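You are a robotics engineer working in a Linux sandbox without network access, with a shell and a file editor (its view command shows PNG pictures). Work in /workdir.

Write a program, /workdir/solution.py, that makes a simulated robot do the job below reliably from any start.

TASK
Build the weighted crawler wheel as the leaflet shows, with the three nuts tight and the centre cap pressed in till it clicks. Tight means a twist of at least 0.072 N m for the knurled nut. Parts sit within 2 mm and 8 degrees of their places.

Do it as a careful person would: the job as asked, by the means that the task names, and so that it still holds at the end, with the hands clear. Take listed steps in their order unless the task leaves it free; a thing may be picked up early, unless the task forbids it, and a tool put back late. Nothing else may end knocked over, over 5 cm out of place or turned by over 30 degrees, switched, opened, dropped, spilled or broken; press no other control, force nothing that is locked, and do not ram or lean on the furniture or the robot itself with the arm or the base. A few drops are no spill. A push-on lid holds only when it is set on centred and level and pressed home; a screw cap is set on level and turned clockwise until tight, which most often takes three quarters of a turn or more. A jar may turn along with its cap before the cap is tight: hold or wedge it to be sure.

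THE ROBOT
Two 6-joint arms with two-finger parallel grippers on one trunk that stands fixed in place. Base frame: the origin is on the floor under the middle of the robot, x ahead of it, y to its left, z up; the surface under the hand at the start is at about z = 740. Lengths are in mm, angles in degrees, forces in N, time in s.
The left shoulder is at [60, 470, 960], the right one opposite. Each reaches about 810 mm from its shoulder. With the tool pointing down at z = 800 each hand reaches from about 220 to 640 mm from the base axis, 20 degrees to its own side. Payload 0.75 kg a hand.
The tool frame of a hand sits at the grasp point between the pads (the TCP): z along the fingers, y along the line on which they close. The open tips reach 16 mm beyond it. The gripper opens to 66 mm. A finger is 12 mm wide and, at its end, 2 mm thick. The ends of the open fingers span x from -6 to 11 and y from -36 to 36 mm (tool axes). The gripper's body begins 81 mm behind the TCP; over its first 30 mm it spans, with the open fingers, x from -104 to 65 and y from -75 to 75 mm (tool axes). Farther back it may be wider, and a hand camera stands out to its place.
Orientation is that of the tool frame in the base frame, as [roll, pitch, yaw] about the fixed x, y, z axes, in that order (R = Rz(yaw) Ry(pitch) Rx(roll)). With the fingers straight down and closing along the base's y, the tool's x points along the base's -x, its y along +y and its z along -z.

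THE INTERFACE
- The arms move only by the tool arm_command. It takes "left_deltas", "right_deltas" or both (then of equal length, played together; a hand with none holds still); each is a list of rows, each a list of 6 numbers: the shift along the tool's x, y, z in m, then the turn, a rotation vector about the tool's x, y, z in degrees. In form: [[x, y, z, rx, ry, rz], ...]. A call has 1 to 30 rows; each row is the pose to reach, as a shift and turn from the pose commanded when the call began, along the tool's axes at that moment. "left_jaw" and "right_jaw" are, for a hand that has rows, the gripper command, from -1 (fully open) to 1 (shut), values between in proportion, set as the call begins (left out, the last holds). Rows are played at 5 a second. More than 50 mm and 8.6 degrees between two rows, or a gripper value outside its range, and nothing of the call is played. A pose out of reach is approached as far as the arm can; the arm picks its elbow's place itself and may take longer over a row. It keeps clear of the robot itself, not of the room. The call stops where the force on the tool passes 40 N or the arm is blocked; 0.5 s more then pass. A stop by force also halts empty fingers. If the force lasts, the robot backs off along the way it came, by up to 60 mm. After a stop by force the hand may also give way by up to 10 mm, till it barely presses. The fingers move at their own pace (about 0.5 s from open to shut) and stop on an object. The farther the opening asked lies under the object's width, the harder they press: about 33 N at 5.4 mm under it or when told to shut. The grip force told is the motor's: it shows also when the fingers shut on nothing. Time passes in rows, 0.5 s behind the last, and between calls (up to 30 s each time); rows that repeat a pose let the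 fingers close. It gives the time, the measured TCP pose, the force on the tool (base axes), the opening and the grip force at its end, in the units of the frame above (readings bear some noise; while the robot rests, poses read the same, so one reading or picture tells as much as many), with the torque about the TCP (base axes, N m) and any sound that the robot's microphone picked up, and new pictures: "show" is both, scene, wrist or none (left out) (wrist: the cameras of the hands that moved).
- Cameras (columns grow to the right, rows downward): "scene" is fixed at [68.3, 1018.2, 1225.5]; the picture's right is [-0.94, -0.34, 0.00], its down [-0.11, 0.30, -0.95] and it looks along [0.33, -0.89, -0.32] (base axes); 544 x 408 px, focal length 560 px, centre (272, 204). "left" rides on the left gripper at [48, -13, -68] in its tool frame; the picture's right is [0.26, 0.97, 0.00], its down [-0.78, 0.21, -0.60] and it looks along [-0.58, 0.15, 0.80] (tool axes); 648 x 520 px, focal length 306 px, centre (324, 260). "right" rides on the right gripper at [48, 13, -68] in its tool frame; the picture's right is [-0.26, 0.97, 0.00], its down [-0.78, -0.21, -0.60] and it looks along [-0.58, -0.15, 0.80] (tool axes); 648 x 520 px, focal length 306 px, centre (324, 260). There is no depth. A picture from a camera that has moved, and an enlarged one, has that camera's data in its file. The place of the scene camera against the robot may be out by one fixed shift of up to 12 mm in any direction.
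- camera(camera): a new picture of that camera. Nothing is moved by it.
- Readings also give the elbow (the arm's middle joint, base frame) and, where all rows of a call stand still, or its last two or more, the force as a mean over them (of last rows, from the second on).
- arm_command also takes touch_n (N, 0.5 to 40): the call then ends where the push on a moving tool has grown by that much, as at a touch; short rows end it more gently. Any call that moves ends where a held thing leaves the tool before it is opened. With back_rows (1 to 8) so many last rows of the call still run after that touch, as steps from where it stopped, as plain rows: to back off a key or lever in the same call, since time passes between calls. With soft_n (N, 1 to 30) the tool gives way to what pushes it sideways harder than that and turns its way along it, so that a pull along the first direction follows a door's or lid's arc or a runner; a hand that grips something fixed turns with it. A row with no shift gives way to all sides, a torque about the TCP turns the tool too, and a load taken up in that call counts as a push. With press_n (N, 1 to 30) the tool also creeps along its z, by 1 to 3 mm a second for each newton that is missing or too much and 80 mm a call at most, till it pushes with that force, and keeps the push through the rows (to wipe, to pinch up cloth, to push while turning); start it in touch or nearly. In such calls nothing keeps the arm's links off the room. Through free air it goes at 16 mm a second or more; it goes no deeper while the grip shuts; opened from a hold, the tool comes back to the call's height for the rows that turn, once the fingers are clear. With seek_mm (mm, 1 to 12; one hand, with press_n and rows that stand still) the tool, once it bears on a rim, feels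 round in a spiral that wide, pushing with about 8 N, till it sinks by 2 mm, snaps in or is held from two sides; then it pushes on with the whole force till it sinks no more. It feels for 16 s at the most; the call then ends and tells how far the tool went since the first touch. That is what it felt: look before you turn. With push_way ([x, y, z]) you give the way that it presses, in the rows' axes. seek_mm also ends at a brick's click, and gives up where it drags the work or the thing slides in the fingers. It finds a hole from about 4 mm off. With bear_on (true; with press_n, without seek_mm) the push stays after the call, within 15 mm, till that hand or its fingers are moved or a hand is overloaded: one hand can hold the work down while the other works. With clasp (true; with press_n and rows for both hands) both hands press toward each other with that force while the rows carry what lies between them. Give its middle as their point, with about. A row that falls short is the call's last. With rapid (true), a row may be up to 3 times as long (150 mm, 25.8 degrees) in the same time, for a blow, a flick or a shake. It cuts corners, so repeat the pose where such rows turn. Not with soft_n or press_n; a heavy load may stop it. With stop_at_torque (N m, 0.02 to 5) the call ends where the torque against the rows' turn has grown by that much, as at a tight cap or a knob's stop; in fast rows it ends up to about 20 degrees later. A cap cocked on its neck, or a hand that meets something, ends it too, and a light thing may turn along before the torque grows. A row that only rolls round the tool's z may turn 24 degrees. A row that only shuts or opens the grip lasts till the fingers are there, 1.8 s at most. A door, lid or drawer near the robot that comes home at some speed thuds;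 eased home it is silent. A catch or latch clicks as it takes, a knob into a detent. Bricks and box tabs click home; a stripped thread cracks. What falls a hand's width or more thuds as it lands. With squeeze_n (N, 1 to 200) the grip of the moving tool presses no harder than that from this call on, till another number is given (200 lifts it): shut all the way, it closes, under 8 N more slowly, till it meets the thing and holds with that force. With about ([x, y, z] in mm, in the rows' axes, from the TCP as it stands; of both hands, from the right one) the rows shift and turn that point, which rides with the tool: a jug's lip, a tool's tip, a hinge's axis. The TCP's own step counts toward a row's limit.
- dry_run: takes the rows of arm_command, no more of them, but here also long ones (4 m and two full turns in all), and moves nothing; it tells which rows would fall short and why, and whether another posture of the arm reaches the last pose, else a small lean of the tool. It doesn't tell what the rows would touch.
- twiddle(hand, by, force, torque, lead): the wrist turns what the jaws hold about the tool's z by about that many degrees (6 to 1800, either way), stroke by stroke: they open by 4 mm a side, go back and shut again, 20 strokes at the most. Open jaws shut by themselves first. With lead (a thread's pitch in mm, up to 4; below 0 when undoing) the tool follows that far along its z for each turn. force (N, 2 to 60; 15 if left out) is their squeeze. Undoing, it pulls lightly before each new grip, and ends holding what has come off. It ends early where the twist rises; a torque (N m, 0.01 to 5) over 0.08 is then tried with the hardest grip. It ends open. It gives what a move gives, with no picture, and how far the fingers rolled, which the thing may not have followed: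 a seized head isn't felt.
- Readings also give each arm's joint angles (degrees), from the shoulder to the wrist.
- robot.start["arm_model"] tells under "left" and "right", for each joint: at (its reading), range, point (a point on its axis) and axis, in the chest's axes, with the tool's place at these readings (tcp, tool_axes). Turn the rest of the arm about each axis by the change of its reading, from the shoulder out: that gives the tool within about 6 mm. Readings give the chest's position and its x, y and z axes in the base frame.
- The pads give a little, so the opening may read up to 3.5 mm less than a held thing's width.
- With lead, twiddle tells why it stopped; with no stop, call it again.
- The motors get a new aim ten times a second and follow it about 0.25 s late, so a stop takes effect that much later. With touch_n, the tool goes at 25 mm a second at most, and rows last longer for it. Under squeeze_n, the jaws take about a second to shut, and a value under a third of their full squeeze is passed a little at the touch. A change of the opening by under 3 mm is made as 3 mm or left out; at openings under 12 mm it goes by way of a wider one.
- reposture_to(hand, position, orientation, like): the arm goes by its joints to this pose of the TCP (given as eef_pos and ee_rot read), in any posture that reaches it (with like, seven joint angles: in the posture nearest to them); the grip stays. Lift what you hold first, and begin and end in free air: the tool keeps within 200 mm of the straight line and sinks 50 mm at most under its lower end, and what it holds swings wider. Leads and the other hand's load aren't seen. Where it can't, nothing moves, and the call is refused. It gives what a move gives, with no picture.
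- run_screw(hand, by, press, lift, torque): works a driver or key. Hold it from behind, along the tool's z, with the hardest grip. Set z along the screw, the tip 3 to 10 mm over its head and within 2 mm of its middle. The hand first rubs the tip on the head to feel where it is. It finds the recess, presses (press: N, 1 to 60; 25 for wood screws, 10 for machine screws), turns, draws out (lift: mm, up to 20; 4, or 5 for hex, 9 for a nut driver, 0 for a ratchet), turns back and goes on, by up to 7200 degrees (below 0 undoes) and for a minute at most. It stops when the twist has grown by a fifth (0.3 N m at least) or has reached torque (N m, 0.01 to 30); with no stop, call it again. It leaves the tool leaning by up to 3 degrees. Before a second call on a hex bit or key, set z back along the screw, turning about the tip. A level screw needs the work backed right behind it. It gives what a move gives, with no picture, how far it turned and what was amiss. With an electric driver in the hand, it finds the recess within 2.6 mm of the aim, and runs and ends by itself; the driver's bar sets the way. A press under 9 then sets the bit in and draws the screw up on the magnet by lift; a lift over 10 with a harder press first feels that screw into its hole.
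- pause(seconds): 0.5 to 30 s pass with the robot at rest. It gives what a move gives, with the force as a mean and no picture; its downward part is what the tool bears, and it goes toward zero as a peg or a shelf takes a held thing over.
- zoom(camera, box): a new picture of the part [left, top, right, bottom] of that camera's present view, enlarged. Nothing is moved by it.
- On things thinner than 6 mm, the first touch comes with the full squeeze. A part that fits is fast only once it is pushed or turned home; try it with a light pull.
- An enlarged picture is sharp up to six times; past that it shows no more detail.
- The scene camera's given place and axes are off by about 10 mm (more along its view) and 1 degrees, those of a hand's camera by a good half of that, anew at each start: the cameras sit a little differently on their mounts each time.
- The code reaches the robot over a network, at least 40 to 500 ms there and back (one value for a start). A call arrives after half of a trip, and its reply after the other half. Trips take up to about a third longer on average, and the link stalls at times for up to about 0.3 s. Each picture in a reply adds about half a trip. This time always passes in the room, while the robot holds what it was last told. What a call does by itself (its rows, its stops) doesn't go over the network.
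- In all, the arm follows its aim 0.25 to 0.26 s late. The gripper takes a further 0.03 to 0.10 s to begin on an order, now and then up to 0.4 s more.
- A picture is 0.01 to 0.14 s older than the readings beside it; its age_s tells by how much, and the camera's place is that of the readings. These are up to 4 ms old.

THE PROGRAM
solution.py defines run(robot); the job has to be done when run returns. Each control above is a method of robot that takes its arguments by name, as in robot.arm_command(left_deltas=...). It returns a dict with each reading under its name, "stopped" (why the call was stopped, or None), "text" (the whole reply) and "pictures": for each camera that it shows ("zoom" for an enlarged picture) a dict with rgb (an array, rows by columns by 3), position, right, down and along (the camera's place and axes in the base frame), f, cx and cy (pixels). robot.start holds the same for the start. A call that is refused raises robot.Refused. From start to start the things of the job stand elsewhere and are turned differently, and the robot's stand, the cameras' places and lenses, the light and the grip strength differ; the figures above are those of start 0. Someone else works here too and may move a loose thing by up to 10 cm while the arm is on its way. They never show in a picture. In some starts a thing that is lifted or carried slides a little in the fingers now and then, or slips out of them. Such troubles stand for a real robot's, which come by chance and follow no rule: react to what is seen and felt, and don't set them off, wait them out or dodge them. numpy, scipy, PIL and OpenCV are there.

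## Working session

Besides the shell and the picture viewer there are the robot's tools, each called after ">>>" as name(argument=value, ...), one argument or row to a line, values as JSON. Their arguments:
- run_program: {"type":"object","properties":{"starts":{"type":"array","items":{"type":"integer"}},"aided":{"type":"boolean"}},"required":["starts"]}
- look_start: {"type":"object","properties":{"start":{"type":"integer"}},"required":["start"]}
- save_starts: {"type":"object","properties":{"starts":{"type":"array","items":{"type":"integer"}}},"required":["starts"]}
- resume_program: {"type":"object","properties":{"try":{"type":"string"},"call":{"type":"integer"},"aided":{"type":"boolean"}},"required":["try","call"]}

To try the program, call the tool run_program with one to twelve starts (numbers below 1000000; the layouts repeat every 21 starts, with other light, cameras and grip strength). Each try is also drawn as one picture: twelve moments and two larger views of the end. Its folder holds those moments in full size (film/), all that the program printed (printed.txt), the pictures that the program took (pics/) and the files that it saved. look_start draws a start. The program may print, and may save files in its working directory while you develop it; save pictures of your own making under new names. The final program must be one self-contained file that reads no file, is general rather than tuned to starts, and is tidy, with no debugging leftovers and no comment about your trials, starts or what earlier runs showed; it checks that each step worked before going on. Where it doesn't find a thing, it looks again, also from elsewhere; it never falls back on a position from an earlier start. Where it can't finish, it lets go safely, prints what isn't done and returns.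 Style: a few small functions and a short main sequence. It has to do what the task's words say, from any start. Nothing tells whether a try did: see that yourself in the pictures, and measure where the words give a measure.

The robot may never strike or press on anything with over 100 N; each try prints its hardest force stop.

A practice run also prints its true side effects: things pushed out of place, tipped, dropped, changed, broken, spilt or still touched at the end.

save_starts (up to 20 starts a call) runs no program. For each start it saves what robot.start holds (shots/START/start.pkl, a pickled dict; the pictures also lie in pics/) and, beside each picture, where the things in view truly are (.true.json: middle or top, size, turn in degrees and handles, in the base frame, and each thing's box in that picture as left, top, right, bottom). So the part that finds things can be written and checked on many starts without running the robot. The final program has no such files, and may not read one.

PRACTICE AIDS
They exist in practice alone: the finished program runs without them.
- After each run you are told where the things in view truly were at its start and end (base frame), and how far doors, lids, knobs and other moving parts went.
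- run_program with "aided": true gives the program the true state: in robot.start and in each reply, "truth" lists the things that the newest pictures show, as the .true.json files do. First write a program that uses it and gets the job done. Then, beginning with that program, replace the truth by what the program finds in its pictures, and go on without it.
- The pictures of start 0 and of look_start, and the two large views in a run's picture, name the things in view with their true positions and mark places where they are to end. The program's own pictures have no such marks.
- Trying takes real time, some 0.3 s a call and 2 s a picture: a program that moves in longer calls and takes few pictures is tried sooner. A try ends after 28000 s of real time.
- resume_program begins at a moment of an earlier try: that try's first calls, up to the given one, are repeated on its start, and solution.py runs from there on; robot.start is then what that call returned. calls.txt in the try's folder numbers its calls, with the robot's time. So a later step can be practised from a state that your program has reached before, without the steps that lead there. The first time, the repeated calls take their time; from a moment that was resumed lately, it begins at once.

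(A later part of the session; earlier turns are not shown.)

>>> run_program(
  starts=[164,160,152,166,148,155],
  aided=true,
)

```text
start 164: the program ran to its end; ended at 1383 s after 614 calls; force stops 0; side effects: none; picture: runs/038_start164/film.png
truly, at the start (base frame, mm): wheel barrel middle [565.0, 8.0, 765.0], turned -73.0 degrees; brass slug middle [500.0, 239.0, 762.0], turned -90.0 degrees; brass slug middle [283.0, 169.0, 755.0], turned -20.0 degrees; brass slug middle [475.0, 117.0, 762.0], turned -164.0 degrees; brass slug middle [606.0, 302.0, 762.0], turned 90.0 degrees; brass slug middle [437.0, 46.0, 755.0], turned -57.0 degrees; brass slug middle [468.0, 368.0, 745.0], turned 180.0 degrees; hex hub middle [390.0, 355.0, 753.0], turned 10.0 degrees; spoked face middle [608.0, 184.0, 754.0], turned -77.0 degrees; crawler tyre middle [574.0, -226.0, 768.0], turned -90.0 degrees; bead ring middle [460.0, -196.0, 757.0], turned -90.0 degrees; knurled nut middle [370.0, 23.0, 745.0], turned 42.0 degrees; knurled nut middle [603.0, -382.0, 745.0], turned -39.0 degrees; knurled nut middle [653.0, -129.0, 746.0], turned 139.0 degrees; centre cap middle [573.0, -98.0, 748.0], turned 100.0 degrees; wheel tyre board middle [528.0, -251.0, 747.0], turned -90.0 degrees
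truly, at the end (base frame, mm): wheel barrel middle [332.0, 2.0, 765.0], turned -147.0 degrees; brass slug middle [500.0, 239.0, 762.0], turned -90.0 degrees; brass slug middle [283.0, 169.0, 755.0], turned -20.0 degrees; brass slug middle [346.0, 12.0, 759.0], turned -80.0 degrees; brass slug middle [606.0, 302.0, 762.0], turned 90.0 degrees; brass slug middle [347.0, -5.0, 759.0], turned -12.0 degrees; brass slug middle [468.0, 368.0, 745.0], turned 180.0 degrees; spoked face middle [332.0, 3.0, 773.0], turned -147.0 degrees; crawler tyre middle [332.0, 2.0, 762.0], turned 165.0 degrees; bead ring middle [332.0, 3.0, 783.0], turned -27.0 degrees; knurled nut middle [309.0, 1.0, 795.0], turned -78.0 degrees; knurled nut middle [342.0, 23.0, 795.0], turned -147.0 degrees; knurled nut middle [344.0, -17.0, 795.0], turned -124.0 degrees; centre cap middle [332.0, 3.0, 785.0], turned 158.0 degrees; wheel tyre board middle [528.0, -251.0, 747.0], turned -90.0 degrees; wheel weight board middle [530.0, 228.0, 747.0], turned -90.0 degrees
Could not set the barrel up: the barrel is not in the fingers.
Could not fit a spoked face: the spoked face is not in the fingers.
Could not fit a spoked face: the spoked face is not where it was.
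Could not fit a bead ring: the bead ring is not in the fingers.
Could not fit a nut and tighten it: the knurled nut does not sit in its place.
Could not fit a nut and tighten it: @@@@ pretend.
The wheel is built.

start 160: the program ran to its end; ended at 1995 s after 880 calls; force stops 0; side effects: none; picture: runs/038_start160/film.png
truly, at the start (base frame, mm): wheel barrel middle [543.0, -44.0, 765.0], turned -77.0 degrees; brass slug middle [508.0, 219.0, 762.0], turned -91.0 degrees; brass slug middle [530.0, 26.0, 755.0], turned -67.0 degrees; brass slug middle [365.0, 50.0, 755.0], turned -43.0 degrees; brass slug middle [475.0, 39.0, 755.0], turned 38.0 degrees; brass slug middle [584.0, 283.0, 762.0], turned -179.0 degrees; brass slug middle [398.0, 189.0, 745.0], turned 88.0 degrees; hex hub middle [402.0, 306.0, 746.0], turned 85.0 degrees; spoked face middle [615.0, 129.0, 754.0], turned 158.0 degrees; crawler tyre middle [664.0, -351.0, 767.0], turned -87.0 degrees; bead ring middle [460.0, -196.0, 757.0], turned -90.0 degrees; knurled nut middle [395.0, -221.0, 746.0], turned -90.0 degrees; knurled nut middle [496.0, -298.0, 752.0], turned 173.0 degrees; knurled nut middle [566.0, -351.0, 752.0], turned 153.0 degrees; centre cap middle [618.0, -110.0, 748.0], turned -136.0 degrees; wheel tyre board middle [528.0, -251.0, 747.0], turned -90.0 degrees
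truly, at the end (base frame, mm): wheel barrel middle [330.0, 6.0, 765.0], turned -53.0 degrees; brass slug middle [508.0, 219.0, 762.0], turned -91.0 degrees; brass slug middle [337.0, 22.0, 759.0], turned -43.0 degrees; brass slug middle [441.0, 58.0, 755.0], turned -29.0 degrees; brass slug middle [320.0, 20.0, 759.0], turned -57.0 degrees; brass slug middle [584.0, 283.0, 762.0], turned -179.0 degrees; brass slug middle [398.0, 189.0, 745.0], turned 88.0 degrees; spoked face middle [330.0, 7.0, 773.0], turned -173.0 degrees; crawler tyre middle [330.0, 7.0, 762.0], turned 117.0 degrees; bead ring middle [330.0, 7.0, 783.0], turned -55.0 degrees; knurled nut middle [332.0, -16.0, 791.0], turned -34.0 degrees; knurled nut middle [309.0, 16.0, 791.0], turned 163.0 degrees; knurled nut middle [348.0, 20.0, 795.0], turned 57.0 degrees; centre cap middle [330.0, 7.0, 785.0], turned 98.0 degrees; wheel tyre board middle [528.0, -251.0, 747.0], turned -90.0 degrees; blue phase lead middle [604.0, 417.0, 750.0]
Could not fit a spoked face: the spoked face is not in the fingers.
Could not fit a bead ring: the bead ring is not in the fingers.
Could not fit a nut and tighten it: the knurled nut does not sit in its place.
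Could not fit a nut and tighten it: the knurled nut is not where it was.
Could not fit a nut and tighten it: the fingers have lost hold of a nut.
Could not fit a nut and tighten it: a nut has come off its stud.
Could not fit a nut and tighten it: the knurled nut cannot be reached where it lies.
Could not fit a nut and tighten it: the knurled nut is not where it was.
Could not fit a nut and tighten it: @@@@ pretend.
Could not press the centre cap in: the centre cap is not in the fingers.
The wheel is built.

start 152: the program ran to its end; ended at 1972 s after 1021 calls; force stops 1, the hardest at 40 N; side effects: none; picture: runs/038_start152/film.png
truly, at the start (base frame, mm): wheel barrel middle [524.0, -23.0, 765.0], turned -103.0 degrees; brass slug middle [624.0, 112.0, 762.0], turned 79.0 degrees; brass slug middle [595.0, 174.0, 762.0], turned 79.0 degrees; brass slug middle [598.0, 138.0, 762.0], turned -52.0 degrees; brass slug middle [582.0, 215.0, 762.0], turned 132.0 degrees; brass slug middle [335.0, 83.0, 755.0], turned -79.0 degrees; hex hub middle [644.0, 218.0, 760.0], turned -72.0 degrees; spoked face middle [387.0, 19.0, 747.0], turned -104.0 degrees; crawler tyre middle [574.0, -226.0, 768.0], turned -90.0 degrees; bead ring middle [460.0, -196.0, 757.0], turned -90.0 degrees; knurled nut middle [488.0, -247.0, 752.0], turned 88.0 degrees; knurled nut middle [507.0, -312.0, 752.0], turned -70.0 degrees; knurled nut middle [398.0, -353.0, 746.0], turned -89.0 degrees; centre cap middle [551.0, -378.0, 748.0], turned -94.0 degrees; wheel tyre board middle [528.0, -251.0, 747.0], turned -90.0 degrees; yellow phase lead middle [603.0, 507.0, 750.0]
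truly, at the end (base frame, mm): wheel barrel middle [333.0, -2.0, 765.0], turned -33.0 degrees; brass slug middle [499.0, 232.0, 762.0], turned -88.0 degrees; brass slug middle [317.0, -10.0, 759.0], turned -36.0 degrees; brass slug middle [595.0, 174.0, 762.0], turned 79.0 degrees; brass slug middle [598.0, 138.0, 762.0], turned -52.0 degrees; brass slug middle [582.0, 215.0, 762.0], turned 132.0 degrees; brass slug middle [332.0, -19.0, 759.0], turned -52.0 degrees; spoked face middle [332.0, -2.0, 773.0], turned -32.0 degrees; crawler tyre middle [333.0, -2.0, 762.0], turned -61.0 degrees; bead ring middle [333.0, -2.0, 783.0], turned -32.0 degrees; knurled nut middle [345.0, 17.0, 794.0], turned 119.0 degrees; knurled nut middle [310.0, -1.0, 795.0], turned -57.0 degrees; knurled nut middle [343.0, -22.0, 795.0], turned -171.0 degrees; centre cap middle [332.0, -2.0, 785.0], turned -139.0 degrees; wheel tyre board middle [528.0, -252.0, 747.0], turned -90.0 degrees; wheel weight board middle [529.0, 223.0, 747.0], turned -88.0 degrees
Could not set the barrel up: the spoked face is not in the fingers.
Could not set the barrel up: the barrel is not in the fingers.
Could not fit a spoked face: the left arm was stopped (stopped in row 8 (left hand): the held thing left the tool; the commanded pose is now the measured one).
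Could not fit a spoked face: the spoked face is not in the fingers.
Could not fit a nut and tighten it: the fingers have lost hold of a nut.
Could not fit a nut and tighten it: a nut has come off its stud.
Could not fit a nut and tighten it: the right arm was stopped (stopped in row 6 (right hand): the force on the tool passed its limit at 40 N (the readings are from after the stop); the commanded pose is now the measured one).
Could not fit a nut and tighten it: the knurled nut does not sit in its place.
Could not fit a nut and tighten it: the knurled nut does not sit in its place.
Could not fit a nut and tighten it: @@@@ pretend.
Could not press the centre cap in: the centre cap is not in the fingers.
The wheel is built.

start 166: the program ran to its end; ended at 1010 s after 489 calls; force stops 0; side effects: none; picture: runs/038_start166/film.png
truly, at the start (base frame, mm): wheel barrel middle [528.0, -10.0, 765.0], turned -68.0 degrees; brass slug middle [498.0, 229.0, 762.0], turned -90.0 degrees; brass slug middle [594.0, 277.0, 762.0], turned 24.0 degrees; brass slug middle [519.0, 283.0, 762.0], turned -75.0 degrees; brass slug middle [586.0, 107.0, 762.0], turned 70.0 degrees; brass slug middle [471.0, 330.0, 762.0], turned -106.0 degrees; brass slug middle [590.0, 75.0, 755.0], turned -160.0 degrees; hex hub middle [583.0, 203.0, 760.0], turned 18.0 degrees; spoked face middle [445.0, 236.0, 754.0], turned 96.0 degrees; crawler tyre middle [564.0, -223.0, 768.0], turned -101.0 degrees; bead ring middle [458.0, -171.0, 757.0], turned -101.0 degrees; knurled nut middle [446.0, -304.0, 752.0], turned -150.0 degrees; knurled nut middle [476.0, -328.0, 752.0], turned -37.0 degrees; knurled nut middle [402.0, -122.0, 746.0], turned 82.0 degrees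; centre cap middle [555.0, -392.0, 748.0], turned 48.0 degrees; wheel tyre board middle [514.0, -238.0, 747.0], turned -101.0 degrees
truly, at the end (base frame, mm): wheel barrel middle [327.0, -9.0, 765.0], turned -142.0 degrees; brass slug middle [498.0, 229.0, 762.0], turned -90.0 degrees; brass slug middle [343.0, -15.0, 759.0], turned -60.0 degrees; brass slug middle [341.0, 2.0, 759.0], turned -98.0 degrees; brass slug middle [586.0, 107.0, 762.0], turned 70.0 degrees; brass slug middle [471.0, 330.0, 762.0], turned -106.0 degrees; brass slug middle [590.0, 75.0, 755.0], turned -160.0 degrees; spoked face middle [327.0, -9.0, 773.0], turned -22.0 degrees; crawler tyre middle [327.0, -9.0, 762.0], turned 175.0 degrees; bead ring middle [327.0, -9.0, 783.0], turned 98.0 degrees; knurled nut middle [336.0, 13.0, 795.0], turned 120.0 degrees; knurled nut middle [305.0, -12.0, 795.0], turned 105.0 degrees; knurled nut middle [341.0, -27.0, 795.0], turned -32.0 degrees; centre cap middle [327.0, -9.0, 785.0], turned -108.0 degrees; wheel tyre board middle [513.0, -238.0, 747.0], turned -101.0 degrees; blue phase lead middle [604.0, 417.0, 750.0]
Could not set the barrel up: the barrel is not in the fingers.
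Could not fit a hex hub: the hex hub is not in the fingers.
Could not fit a spoked face: the spoked face is not in the fingers.
Could not fit a nut and tighten it: the knurled nut is not where it was.
Could not fit a nut and tighten it: @@@@ pretend.
The wheel is built.

start 148: the program ran to its end; ended at 3955 s after 2156 calls; force stops 0; side effects: none; picture: runs/038_start148/film.png
truly, at the start (base frame, mm): wheel barrel middle [532.0, -49.0, 765.0], turned -105.0 degrees; brass slug middle [498.0, 179.0, 762.0], turned -90.0 degrees; brass slug middle [459.0, -155.0, 755.0], turned -13.0 degrees; brass slug middle [413.0, 127.0, 762.0], turned 23.0 degrees; brass slug middle [470.0, -28.0, 755.0], turned -154.0 degrees; brass slug middle [324.0, 135.0, 755.0], turned 111.0 degrees; brass slug middle [499.0, 14.0, 755.0], turned 35.0 degrees; hex hub middle [418.0, 227.0, 760.0], turned -18.0 degrees; spoked face middle [476.0, 331.0, 747.0], turned -124.0 degrees; crawler tyre middle [577.0, -229.0, 768.0], turned 8.0 degrees; bead ring middle [460.0, -246.0, 757.0], turned -90.0 degrees; knurled nut middle [660.0, -120.0, 745.0], turned -72.0 degrees; knurled nut middle [380.0, -328.0, 745.0], turned -103.0 degrees; centre cap middle [401.0, -160.0, 748.0], turned -113.0 degrees; wheel tyre board middle [528.0, -301.0, 747.0], turned -90.0 degrees; wheel weight board middle [528.0, 169.0, 747.0], turned -90.0 degrees
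truly, at the end (base frame, mm): wheel barrel middle [319.0, 0.0, 765.0], turned -12.0 degrees; brass slug middle [498.0, 179.0, 762.0], turned -90.0 degrees; brass slug middle [459.0, -155.0, 755.0], turned -13.0 degrees; brass slug middle [307.0, -13.0, 759.0], turned 74.0 degrees; hex hub middle [319.0, -1.0, 757.0], turned 108.0 degrees; spoked face middle [319.0, 0.0, 773.0], turned -11.0 degrees; crawler tyre middle [319.0, 0.0, 762.0], turned 39.0 degrees; bead ring middle [319.0, 0.0, 783.0], turned -12.0 degrees; knurled nut middle [336.0, -16.0, 791.0], turned 162.0 degrees; knurled nut middle [283.0, -1.0, 788.0], turned 133.0 degrees; knurled nut middle [297.0, -8.0, 795.0], turned 108.0 degrees; centre cap middle [401.0, -160.0, 748.0], turned -113.0 degrees; wheel tyre board middle [528.0, -301.0, 747.0], turned -90.0 degrees; blue phase lead middle [604.0, 367.0, 750.0]; yellow phase lead middle [603.0, 457.0, 750.0]; orange phase lead middle [574.0, -552.0, 750.0]
Could not fit a hex hub: the hex hub is not in the fingers.
Could not fit a tyre: the tyre is not in the fingers.
Could not fit a nut and tighten it: the knurled nut does not sit in its place.
Could not fit a nut and tighten it: the fingers have lost hold of a nut.
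Could not fit a nut and tighten it: a nut has come off its stud.
Could not fit a nut and tighten it: the fingers have lost hold of a nut.
Could not fit a nut and tighten it: a nut has come off its stud.
Could not fit a nut and tighten it: the knurled nut cannot be reached where it lies.
Could not fit a nut and tighten it: the knurled nut is not where it was.
Could not fit a nut and tighten it: the knurled nut is not where it was.
Could not fit a nut and tighten it: the knurled nut does not sit in its place.
Could not fit a nut and tighten it: the knurled nut does not sit in its place.
Could not fit a nut and tighten it: the knurled nut does not sit in its place.
Could not fit a nut and tighten it: the knurled nut does not sit in its place.
Could not fit a nut and tighten it: the knurled nut does not sit in its place.
Could not fit a nut and tighten it: the knurled nut does not sit in its place.
Could not fit a nut and tighten it: the knurled nut does not sit in its place.
Not done: fit a nut and tighten it; fit a nut and tighten it; press the centre cap in

start 155: the program ran to its end; ended at 1340 s after 588 calls; force stops 0; side effects: none; picture: runs/038_start155/film.png
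truly, at the start (base frame, mm): wheel barrel middle [543.0, -44.0, 765.0], turned -107.0 degrees; brass slug middle [501.0, 214.0, 762.0], turned -90.0 degrees; brass slug middle [436.0, 25.0, 755.0], turned -40.0 degrees; brass slug middle [451.0, 339.0, 745.0], turned 1.0 degrees; brass slug middle [607.0, -67.0, 755.0], turned -110.0 degrees; brass slug middle [646.0, 133.0, 762.0], turned -26.0 degrees; brass slug middle [428.0, 189.0, 762.0], turned -125.0 degrees; hex hub middle [604.0, 288.0, 760.0], turned -41.0 degrees; spoked face middle [412.0, 106.0, 752.0], turned -146.0 degrees; crawler tyre middle [577.0, -312.0, 768.0], turned 0.0 degrees; bead ring middle [435.0, -189.0, 757.0], turned -89.0 degrees; knurled nut middle [455.0, -249.0, 752.0], turned 91.0 degrees; knurled nut middle [388.0, -249.0, 752.0], turned 82.0 degrees; knurled nut middle [426.0, -55.0, 745.0], turned -22.0 degrees; centre cap middle [386.0, 38.0, 748.0], turned -22.0 degrees; wheel tyre board middle [504.0, -244.0, 747.0], turned -89.0 degrees
truly, at the end (base frame, mm): wheel barrel middle [344.0, 5.0, 765.0], turned -46.0 degrees; brass slug middle [501.0, 214.0, 762.0], turned -90.0 degrees; brass slug middle [327.0, 0.0, 759.0], turned -93.0 degrees; brass slug middle [451.0, 339.0, 745.0], turned 1.0 degrees; brass slug middle [339.0, -13.0, 759.0], turned 75.0 degrees; brass slug middle [646.0, 133.0, 762.0], turned -26.0 degrees; brass slug middle [428.0, 189.0, 762.0], turned -125.0 degrees; hex hub middle [344.0, 5.0, 757.0], turned 14.0 degrees; spoked face middle [344.0, 4.0, 773.0], turned 74.0 degrees; crawler tyre middle [344.0, 4.0, 762.0], turned -106.0 degrees; bead ring middle [344.0, 4.0, 783.0], turned -166.0 degrees; knurled nut middle [361.0, 21.0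, 795.0], turned -151.0 degrees; knurled nut middle [350.0, -18.0, 795.0], turned -176.0 degrees; knurled nut middle [322.0, 11.0, 795.0], turned -113.0 degrees; centre cap middle [344.0, 4.0, 785.0], turned 74.0 degrees; wheel tyre board middle [504.0, -243.0, 747.0], turned -89.0 degrees
Could not fit a hex hub: the hex hub is not in the fingers.
Could not fit a brass slug: the brass slug is not where it was.
Could not fit a spoked face: the spoked face is not in the fingers.
Could not fit a bead ring: the bead ring is not in the fingers.
Could not fit a bead ring: the bead ring does not go into its place.
Could not fit a nut and tighten it: the knurled nut does not sit in its place.
Could not fit a nut and tighten it: @@@@ pretend.
The wheel is built.
```

```bash
cd /workdir && cp final_v1.py solution.py; grep -n -E '^\[' runs/038_start160/dbg.txt | awk -F: '$1>0' | sed -n '/checkpoint s9/,$p' | grep -E '@@@@|TROUBLE|sits|SITS|grip for|put |checkpoint|peck|observe knurled nut [a-z]+ 0.00 0\.|stroke|shut' | cut -d: -f2- | cut -c1-200
```

```text
[354 807s c36] ==== checkpoint s9 806.70
[354 807s c36] grip for knurled nut right 87.08 direct False tilt 44.30 [  51.12   32.3   128.33 -101.49   37.27  -21.49]
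[356 811s c37]    observe knurled nut right 0.00 0.94902754 [ 398.43 -220.93  743.51] [ 0.35  0.46 -1.73] 89.36 T [395.0, -221.0, 746.0] d4 tilt 90 yaw -90.0
[356 811s c37] grip for knurled nut right 83.94 direct False tilt 44.36 [  51.08   32.68  128.23 -102.16   37.34  -20.95]
[359 819s c37]    shut 11.20
[360 822s c37] put [ 260. -192.  740.] 0.00 [  40.52   46.92   89.48   24.43   86.4  -156.73]
[365 838s c37] grip for knurled nut right -26.05 direct True tilt 0.00 [  52.63   23.55  122.65    5.33   34.89 -121.1 ]
[367 841s c37]    observe knurled nut right 0.00 0.94 [ 260.94 -190.12  743.68] [ 0.26  0.43 -0.93] 0.58 T [258.0, -190.0, 745.0] d3 tilt 0 yaw -97.0
[367 841s c37] grip for knurled nut right -28.09 direct True tilt 0.00 [  52.63   23.77  122.53    5.33   34.8  -120.66]
[370 848s c37]    shut 11.80
[376 862s c38]    peck [ 1.72  1.04 52.  ] [1.1, 1.2, 2.2]
[377 865s c38]    peck [ 0.23  0.33 52.17] [-10.0, -17.4, 0.5]
[377 865s c38] @@@@ nut released off the stud 4.50 8.27
[382 873s c38]    sits knurled nut 0.35 0.71 742.12 0.35 T [351.0, 36.0, 788.0] d15 tilt 70 yaw -67.0
[384 880s c38]    sits knurled nut 0.47 0.70 741.43 0.70 T [351.0, 36.0, 788.0] d15 tilt 70 yaw -67.0
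[386 886s c39]    sits knurled nut 0.51 0.55 740.53 0.72 T [351.0, 36.0, 788.0] d13 tilt 70 yaw -67.0
[389 896s c39]    sits knurled nut 0.45 0.86 740.39 0.61 T [351.0, 36.0, 788.0] d14 tilt 70 yaw -67.0
[389 896s c39] !!!! TROUBLE the knurled nut does not sit in its place Traceback (most recent call last):
[428 926s c64]    observe knurled nut left 0.00 0.8873319 [352.22  38.77 786.45] [-16.22  10.05   2.12] 69.67 T [351.0, 36.0, 788.0] d3 tilt 70 yaw -67.0
[429 926s c64]    observe knurled nut left 0.00 0.8858657 [352.14  38.79 786.69] [-0.82  0.87  2.35] 69.53 T [351.0, 36.0, 788.0] d3 tilt 70 yaw -67.0
[430 926s c65]    observe knurled nut left 0.00 0.8921572 [352.09  38.8  786.76] [14.6  -8.32  2.42] 69.69 T [351.0, 36.0, 788.0] d3 tilt 70 yaw -67.0
[432 926s c66]    observe knurled nut left 0.00 0.7093186 [351.36  39.31 786.41] [-10.8  -14.09   7.3 ] 74.91 T [351.0, 36.0, 788.0] d4 tilt 70 yaw -67.0
[432 926s c66] grip for knurled nut left 80.41 direct False tilt 44.67 [-39.86  42.77  89.71 -57.89  53.13 -61.8 ]
[434 973s c68] grip for knurled nut left 78.79 direct False tilt 49.67 [-38.97  43.62  89.97 -63.45  55.63 122.77]
[436 982s c68] !!!! TROUBLE the knurled nut is not where it was Traceback (most recent call last):
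[483 1057s c98] grip for knurled nut right -39.86 direct True tilt 0.00 [10.82 48.27 71.    5.33 62.27 62.51]
[485 1062s c98]    observe knurled nut right 0.00 0.92 [ 570.98 -348.69  750.23] [ 1.02  0.12 -2.03] 1.99 T [566.0, -351.0, 752.0] d6 tilt 0 yaw 153.0
[485 1062s c98] grip for knurled nut right -41.15 direct True tilt 0.00 [10.81 48.68 70.62  5.33 62.24 62.5 ]
[490 1074s c98]    shut 11.20
[498 1100s c99]    peck [-2.16  0.78 54.2 ] [-11.8, -20.4, 2.0]
[499 1103s c99]    peck [-1.56  0.72 53.37] [-0.1, -2.4, 3.0]
[500 1106s c99]    peck [-0.66 -0.03 54.55] [-12.7, -19.2, 1.1]
[508 1117s c100]    sits knurled nut 0.87 0.05 742.39 0.34 T [344.0, 26.0, 796.0] d2 tilt 0 yaw -66.0
[508 1117s c100]    SITS knurled nut True
[514 1145s c100]    stroke 8.30 False 240.38 11.80 [ 3.31 -2.04 49.97] [3.3, -2.4, 9.5] 30.70
[517 1152s c100] ==== checkpoint s10 1152.40
[517 1152s c100] grip for knurled nut right -38.82 direct True tilt 0.00 [18.89 39.3  88.21  5.33 53.9  54.63]
[520 1161s c100]    observe knurled nut right 0.00 0.74 [ 499.45 -295.98  754.69] [-0.5   1.23 -0.27] 11.42 T [496.0, -298.0, 752.0] d5 tilt 0 yaw 173.0
[520 1161s c100] grip for knurled nut right -40.95 direct True tilt 0.00 [19.05 39.32 88.23  5.33 53.86 55.28]
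[523 1169s c100]    shut 11.20
[531 1194s c101]    peck [-2.5  -0.61 53.49] [-0.4, -0.5, 3.9]
[532 1197s c101]    peck [-1.84 -0.87 53.3 ] [-2.4, -5.8, 3.3]
[533 1200s c101]    peck [-1.14 -1.14 53.37] [-7.1, -12.4, 3.6]
[534 1203s c101]    peck [-0.94 -0.88 53.24] [0.6, 3.2, 4.3]
[534 1203s c101] @@@@ nut released off the stud 9 0.00
[537 1209s c101] @@@@ false sits
[548 1241s c102]    stroke 8.30 False 0.11 0.00 [-0.02  1.29 50.16] [-1.8, 2.9, 11.3] 24.60
[550 1245s c102] !!!! TROUBLE the fingers have lost hold of a nut Traceback (most recent call last):
[554 1252s c103]    sits knurled nut 0.29 0.54 740.45 0.27 T [294.0, 38.0, 788.0] d24 tilt 175 yaw -1.0
[556 1255s c103]    sits knurled nut 0.39 0.76 741.16 0.26 T [294.0, 38.0, 788.0] d25 tilt 175 yaw -1.0
[559 1267s c103]    sits knurled nut 0.12 1.18 740.84 0.08 T [294.0, 38.0, 788.0] d25 tilt 175 yaw -1.0
[562 1282s c104]    sits knurled nut 0.37 2.34 740.71 0.34 T [294.0, 38.0, 788.0] d25 tilt 175 yaw -1.0
[562 1282s c104] !!!! TROUBLE a nut has come off its stud Traceback (most recent call last):
[589 1311s c117]    observe knurled nut left 0.00 0.91 [295.68  41.04 779.42] [ 3.92 12.44 -5.39] 172.14 T [294.0, 38.0, 788.0] d9 tilt 175 yaw -1.0
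[595 1311s c122]    observe knurled nut left 0.00 0.91 [295.88  41.26 778.97] [-10.34   1.94  -5.84] 171.37 T [294.0, 38.0, 788.0] d10 tilt 175 yaw -1.0
[598 1311s c123]    observe knurled nut left 0.00 0.81067115 [361.37  14.02 791.9 ] [8.54 7.38 0.55] 71.00 T [363.0, 11.0, 787.0] d6 tilt 71 yaw 57.0
[599 1311s c124]    observe knurled nut left 0.00 0.90 [346.3   24.1  797.36] [ 4.18  2.99 -8.37] 4.89 T [346.0, 21.0, 795.0] d4 tilt 0 yaw 55.0
[600 1311s c124]    observe knurled nut left 0.00 0.92 [346.56  24.11 796.61] [ 15.16 -11.45   5.26] 5.22 T [346.0, 21.0, 795.0] d4 tilt 0 yaw 55.0
[602 1311s c126]    observe knurled nut left 0.00 0.8248269 [360.94  14.17 793.23] [-17.07  11.27   8.41] 70.63 T [363.0, 11.0, 787.0] d7 tilt 71 yaw 57.0
[603 1311s c126]    observe knurled nut left 0.00 0.7961802 [360.93  14.16 793.13] [-6.36 -3.2   8.32] 71.30 T [363.0, 11.0, 787.0] d7 tilt 71 yaw 57.0
[604 1311s c126]    observe knurled nut left 0.00 0.90 [347.12  24.01 795.5 ] [-9.46 -7.81 10.68] 6.30 T [346.0, 21.0, 795.0] d3 tilt 0 yaw 55.0
[607 1311s c129] !!!! TROUBLE the knurled nut cannot be reached where it lies Traceback (most recent call last):
[631 1373s c141]    observe knurled nut left 0.00 0.86 [295.53  41.19 790.92] [ 1.74 12.6   5.28] 7.34 T [294.0, 38.0, 788.0] d5 tilt 175 yaw -1.0
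[637 1373s c146]    observe knurled nut left 0.00 0.90 [294.16  39.   781.74] [-14.08  -0.32  -3.9 ] 171.43 T [294.0, 38.0, 788.0] d6 tilt 175 yaw -1.0
[638 1373s c147]    observe knurled nut left 0.00 0.91 [293.59  38.61 779.34] [ -3.94 -15.16  -1.04] 171.72 T [294.0, 38.0, 788.0] d9 tilt 175 yaw -1.0
[640 1373s c149]    observe knurled nut left 0.00 0.91 [349.06  22.14 793.5 ] [-5.81 15.47  1.33] 17.26 T [346.0, 21.0, 795.0] d4 tilt 0 yaw 55.0
[641 1373s c149]    observe knurled nut left 0.00 0.98 [348.25  24.42 797.24] [ 4.1   3.29 -9.35] 3.64 T [346.0, 21.0, 795.0] d5 tilt 0 yaw 55.0
[642 1373s c150]    observe knurled nut left 0.00 0.98 [348.32  24.07 796.24] [ 14.89 -11.51   4.07] 4.42 T [346.0, 21.0, 795.0] d4 tilt 0 yaw 55.0
[646 1373s c152]    observe knurled nut left 0.00 0.92 [349.24  21.32 788.14] [ -9.37 -10.53   2.5 ] 12.56 T [346.0, 21.0, 795.0] d8 tilt 0 yaw 55.0
[649 1373s c155] grip for knurled nut left -41.44 direct True tilt 0.00 [-62.17  38.44  81.92   0.33  58.41  29.43]
[651 1416s c155]    observe knurled nut left 0.00 0.87 [294.06  39.56 787.89] [-1.47 -1.62 -3.03] 8.11 T [294.0, 38.0, 788.0] d2 tilt 175 yaw -1.0
[651 1416s c155] grip for knurled nut left -41.82 direct True tilt 0.00 [-62.19  38.95  81.62   0.33  58.2   -0.97]
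[655 1426s c155]    shut 11.50
[661 1441s c156]    peck [ 0.6  -0.21 44.49] [1.8, -4.4, -0.4]
[667 1452s c156]    sits knurled nut 0.43 1.02 740.86 0.50 T [309.0, 14.0, 791.0] d5 tilt 180 yaw 50.0
[669 1456s c157]    sits knurled nut 0.73 1.40 741.49 0.27 T [309.0, 14.0, 791.0] d6 tilt 180 yaw 50.0
[669 1456s c157]    SITS knurled nut True
[676 1481s c157]    stroke 8.30 False 240.47 11.20 [ 0.67  1.09 50.13] [-2.7, 5.5, 7.6] 31.00
[679 1488s c157] ==== checkpoint s11 1487.90
[679 1488s c157] grip for knurled nut left 140.20 direct False tilt 33.23 [-45.44  62.12  42.65 -30.18  88.24 -36.2 ]
[681 1492s c158] grip for knurled nut left 137.45 direct False tilt 33.23 [-45.44  62.12  42.65 -30.18  88.24 -36.2 ]
[683 1496s c160] !!!! TROUBLE the knurled nut is not where it was Traceback (most recent call last):
[708 1524s c176]    observe knurled nut left 0.00 0.74 [309.    18.38 789.89] [ 4.3   6.12 -1.13] 13.54 T [309.0, 15.0, 791.0] d4 tilt 180 yaw 163.0
[709 1524s c177]    observe knurled nut left 0.00 0.87 [309.6   17.74 790.96] [15.26 -9.24  6.36] 179.23 T [309.0, 15.0, 791.0] d3 tilt 180 yaw 163.0
[714 1524s c181]    observe knurled nut left 0.00 0.87 [309.64  17.33 787.61] [-9.78 -5.3  -3.4 ] 6.31 T [309.0, 15.0, 791.0] d4 tilt 180 yaw 163.0
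[718 1524s c185]    observe knurled nut left 0.00 0.8028145 [363.84  10.98 792.21] [8.98 7.42 1.2 ] 71.33 T [365.0, 7.0, 788.0] d6 tilt 70 yaw 53.0
[719 1524s c185]    observe knurled nut left 0.00 0.91 [348.63  21.34 797.45] [ 4.14  3.06 -7.67] 5.46 T [348.0, 18.0, 795.0] d4 tilt 0 yaw 54.0
[720 1524s c186]    observe knurled nut left 0.00 0.90 [349.01  21.2  796.7 ] [ 14.87 -11.79   5.69] 6.75 T [348.0, 18.0, 795.0] d4 tilt 0 yaw 54.0
[722 1524s c188]    observe knurled nut left 0.00 0.8604006 [363.59  11.08 792.82] [-16.35  11.87   8.23] 71.36 T [365.0, 7.0, 788.0] d6 tilt 70 yaw 53.0
[723 1524s c188]    observe knurled nut left 0.00 0.82669544 [363.92  10.95 791.85] [-5.65 -2.98  7.25] 71.54 T [365.0, 7.0, 788.0] d6 tilt 70 yaw 53.0
[724 1524s c189]    observe knurled nut left 0.00 0.92 [349.04  21.19 795.72] [-10.17  -7.45  11.13] 4.45 T [348.0, 18.0, 795.0] d3 tilt 0 yaw 54.0
[727 1524s c192] grip for knurled nut left 135.44 direct False tilt 29.14 [-46.57  60.15  44.93 -27.11  84.91 -34.86]
[729 1571s c193] grip for knurled nut left 138.27 direct False tilt 29.14 [-46.98  58.16  48.26 -27.24  83.53 145.42]
[731 1579s c193]    observe knurled nut left 0.00 0.65357 [368.74   9.32 788.69] [ 4.9  -1.66 -3.53] 64.05 T [365.0, 7.0, 788.0] d4 tilt 70 yaw 53.0
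[731 1579s c193] @@@@ belief flipped
[731 1579s c193] grip for knurled nut left 274.85 direct False tilt 22.54 [-48.69  52.3   58.63 -23.24  71.76 141.55]
[735 1588s c193]    shut 11.50
[736 1591s c194] put [337.5 180.  746.5] 90.00 [-35.19  53.48  75.02 -23.44  89.28 154.27]
[741 1602s c194] grip for knurled nut left -121.17 direct False tilt 15.00 [ -41.19   27.03  118.7   -25.97   25.08 -106.51]
[744 1613s c194]    observe knurled nut left 0.00 0.9230824 [327.43 178.61 744.05] [-5.26 -1.03 -2.1 ] 90.34 T [330.0, 177.0, 746.0] d4 tilt 90 yaw 93.0
[744 1613s c194] @@@@ belief flipped
[744 1613s c195] grip for knurled nut left -128.63 direct False tilt 15.00 [ -42.05   26.89  119.72  -26.36   23.71 -110.45]
[747 1621s c195]    shut 10.80
[748 1624s c195] put [337.5 204.  746.5] 90.00 [ -44.73   28.1   113.91    0.34   36.44 -132.85]
[753 1635s c195] @@@@ end grip done
[753 1635s c195] grip for knurled nut left 211.01 direct False tilt 45.11 [ -66.19   30.81  131.74   97.42   39.4  -155.62]
[755 1641s c196]    observe knurled nut left 0.00 0.83762336 [332.66 206.38 742.87] [-0.07  2.33 -1.4 ] 90.02 T [335.0, 203.0, 746.0] d5 tilt 90 yaw 89.0
[755 1641s c196] @@@@ belief flipped
[755 1641s c196] grip for knurled nut left 182.45 direct False tilt 44.98 [ -65.93   30.89  132.14   98.25   39.24 -156.34]
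[758 1650s c196]    shut 11.20
[759 1652s c196] put [284. 216. 740.] 0.00 [-48.13  51.1   81.3   -1.54  90.95  -0.86]
[764 1668s c196] @@@@ stood upside down
[764 1668s c196] grip for knurled nut left -37.39 direct True tilt 0.00 [-48.56  23.92 122.8    0.33  31.64 -77.11]
[766 1674s c196]    observe knurled nut left 0.00 0.85 [284.19 215.96 742.29] [-0.83 -0.24 -0.64] 3.75 T [288.0, 214.0, 746.0] d6 tilt 179 yaw 112.0
[766 1674s c196] grip for knurled nut left -40.24 direct True tilt 0.00 [-48.69  23.99 122.88   0.33  31.49 -77.17]
[769 1681s c196]    shut 11.80
[775 1695s c197]    peck [ 0.51 -0.47 47.34] [-5.7, 10.3, -1.6]
[781 1706s c197]    sits knurled nut 0.81 1.57 740.63 0.50 T [332.0, -17.0, 791.0] d5 tilt 180 yaw 64.0
[781 1706s c197]    SITS knurled nut True
[788 1738s c198]    stroke 8.30 False 240.19 11.20 [-0.06  2.07 48.8 ] [4.6, 5.8, 9.6] 30.70
[790 1744s c198] !!!! TROUBLE @@@@ pretend Traceback (most recent call last):
[796 1761s c199]    sits knurled nut 0.76 0.42 738.54 0.49 T [333.0, -16.0, 791.0] d3 tilt 180 yaw -168.0
[796 1761s c199]    SITS knurled nut True
[803 1794s c199]    stroke 8.30 False 240.13 11.20 [-1.87  0.48 49.7 ] [2.3, 3.2, 10.8] 30.90
[806 1801s c199] ==== checkpoint s12 1800.70
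[806 1801s c199] grip for centre cap right 247.38 direct False tilt 34.81 [ 28.05  57.52  62.28  22.84  28.97 157.31]
[810 1821s c199] grip for centre cap right 238.90 direct False tilt 30.28 [ 28.51  59.95  55.09  17.05  37.68 163.11]
[816 1835s c200]    shut 14.60
[817 1838s c200] put [ 375.78 -175.78  747.9 ] 90.00 [27.89 40.38 96.31 40.86 58.58 56.34]
[822 1852s c200] grip for centre cap right -120.39 direct False tilt 10.00 [42.21 40.87 88.24  5.14 62.25  4.28]
[824 1857s c200] grip for centre cap right -121.94 direct False tilt 10.00 [41.89 41.17 87.77  5.6  62.43  3.95]
[828 1867s c200]    shut 20.80
[829 1870s c200] put [ 375.78 -175.78  747.9 ] 90.00 [42.27 34.85 99.44  5.23 47.02  3.88]
[834 1881s c201] @@@@ end grip done
[834 1881s c201] grip for centre cap right 76.98 direct False tilt 39.92 [ 60.45  43.59  94.04 -37.55  65.55 139.33]
[836 1887s c201] grip for centre cap right 72.84 direct False tilt 39.06 [ 60.11  43.97  92.41 -36.53  65.82 138.  ]
[840 1897s c201]    shut 14.30
[841 1900s c201] put [ 284. -204.  740.] 0.00 [ 46.14  54.44  74.47   7.91 102.42   7.18]
[846 1915s c201] grip for centre cap right -36.54 direct True tilt 0.00 [ 47.07  22.17 120.98   5.33  37.97  98.59]
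[848 1920s c202] grip for centre cap right -40.04 direct True tilt 0.00 [ 47.21  22.32 120.81   5.33  38.    98.94]
[851 1928s c202]    shut 14.30
[852 1930s c202] @@@@ dropped centre cap
[854 1934s c202] !!!! TROUBLE the centre cap is not in the fingers Traceback (most recent call last):
[859 1945s c202] grip for centre cap right -41.57 direct True tilt 0.00 [ 47.9   23.4  118.57   5.33  39.17  -5.37]
[862 1954s c203] grip for centre cap right -42.97 direct True tilt 0.00 [ 47.66  23.35 118.9    5.33  38.89  -5.63]
[865 1961s c203]    shut 14.30
[871 1975s c203]    peck [ 0.65  2.09 39.6 ] [5.2, 7.2, 4.0]
[872 1978s c203]    peck [ 0.53  1.   36.42] [3.1, 6.2, -0.4]
[878 1988s c204]    sits centre cap 0.97 0.39 741.12 0.56 T [330.0, 7.0, 785.0] d1 tilt 0 yaw 98.0
[878 1988s c204]    SITS centre cap True
[879 1991s c204] ==== checkpoint s13 1990.60
```

```bash
cd /workdir; ls; wc -l src/*.py
```

```text
__pycache__
an1.py
an2.py
an3.py
an4.py
an5.py
an6.py
an7.py
an8.py
barrelobs.pkl
ctl.pkl
dv.py
dv2.py
e7.py
e8.py
e9.py
ed.py
exp1.py
f0.py
f1.py
f2.py
faults.py
fin.py
final.py
final_v1.py
fingerfit.pkl
fingerpics.pkl
h_nuts_old.py
kin.py
lib0.py
lyingnuts.pkl
m1.py
m2.py
m3.py
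meas.py
mk.sh
mo.sh
mont.py
nutobs0.pkl
nutobs1.pkl
nutrows.pkl
o1.py
o2.py
o3.py
o4.py
o5.py
off.py
off2.py
p1.py
p2.py
p3.py
p4.py
pics
q1.py
q10.py
q11.py
q12.py
q13.py
q14.py
q15.py
q16.py
q17.py
q18.py
q19.py
q2.py
q20.py
q21.py
q22.py
q23.py
q24.py
q25.py
q26.py
q3.py
q4.py
q5.py
q6.py
q7.py
q8.py
q9.py
r1.py
r10.py
r11.py
r12.py
r2.py
r3.py
r4.py
r5.py
r6.py
r7.py
r8.py
r9.py
rf.py
rf2.py
rows.pkl
runs
s0.py
shots
solution.py
src
src_ctx4
src_ctx5
src_ctx7
src_old
src_v1
st1.py
st2.py
start0
surveypics.pkl
t1.py
t2.py
t3.py
t4.py
t5.py
t6.py
tab.py
tones.pkl
v
w1027.pkl
  278 src/a_core.py
  155 src/b_shapes.py
  151 src/c_vision.py
  266 src/d_cell.py
   69 src/dev.py
   11 src/devdraw.py
  269 src/e_survey.py
  208 src/f_handle.py
  174 src/g_build.py
  149 src/h_nuts.py
   96 src/i_main.py
 1826 total
```

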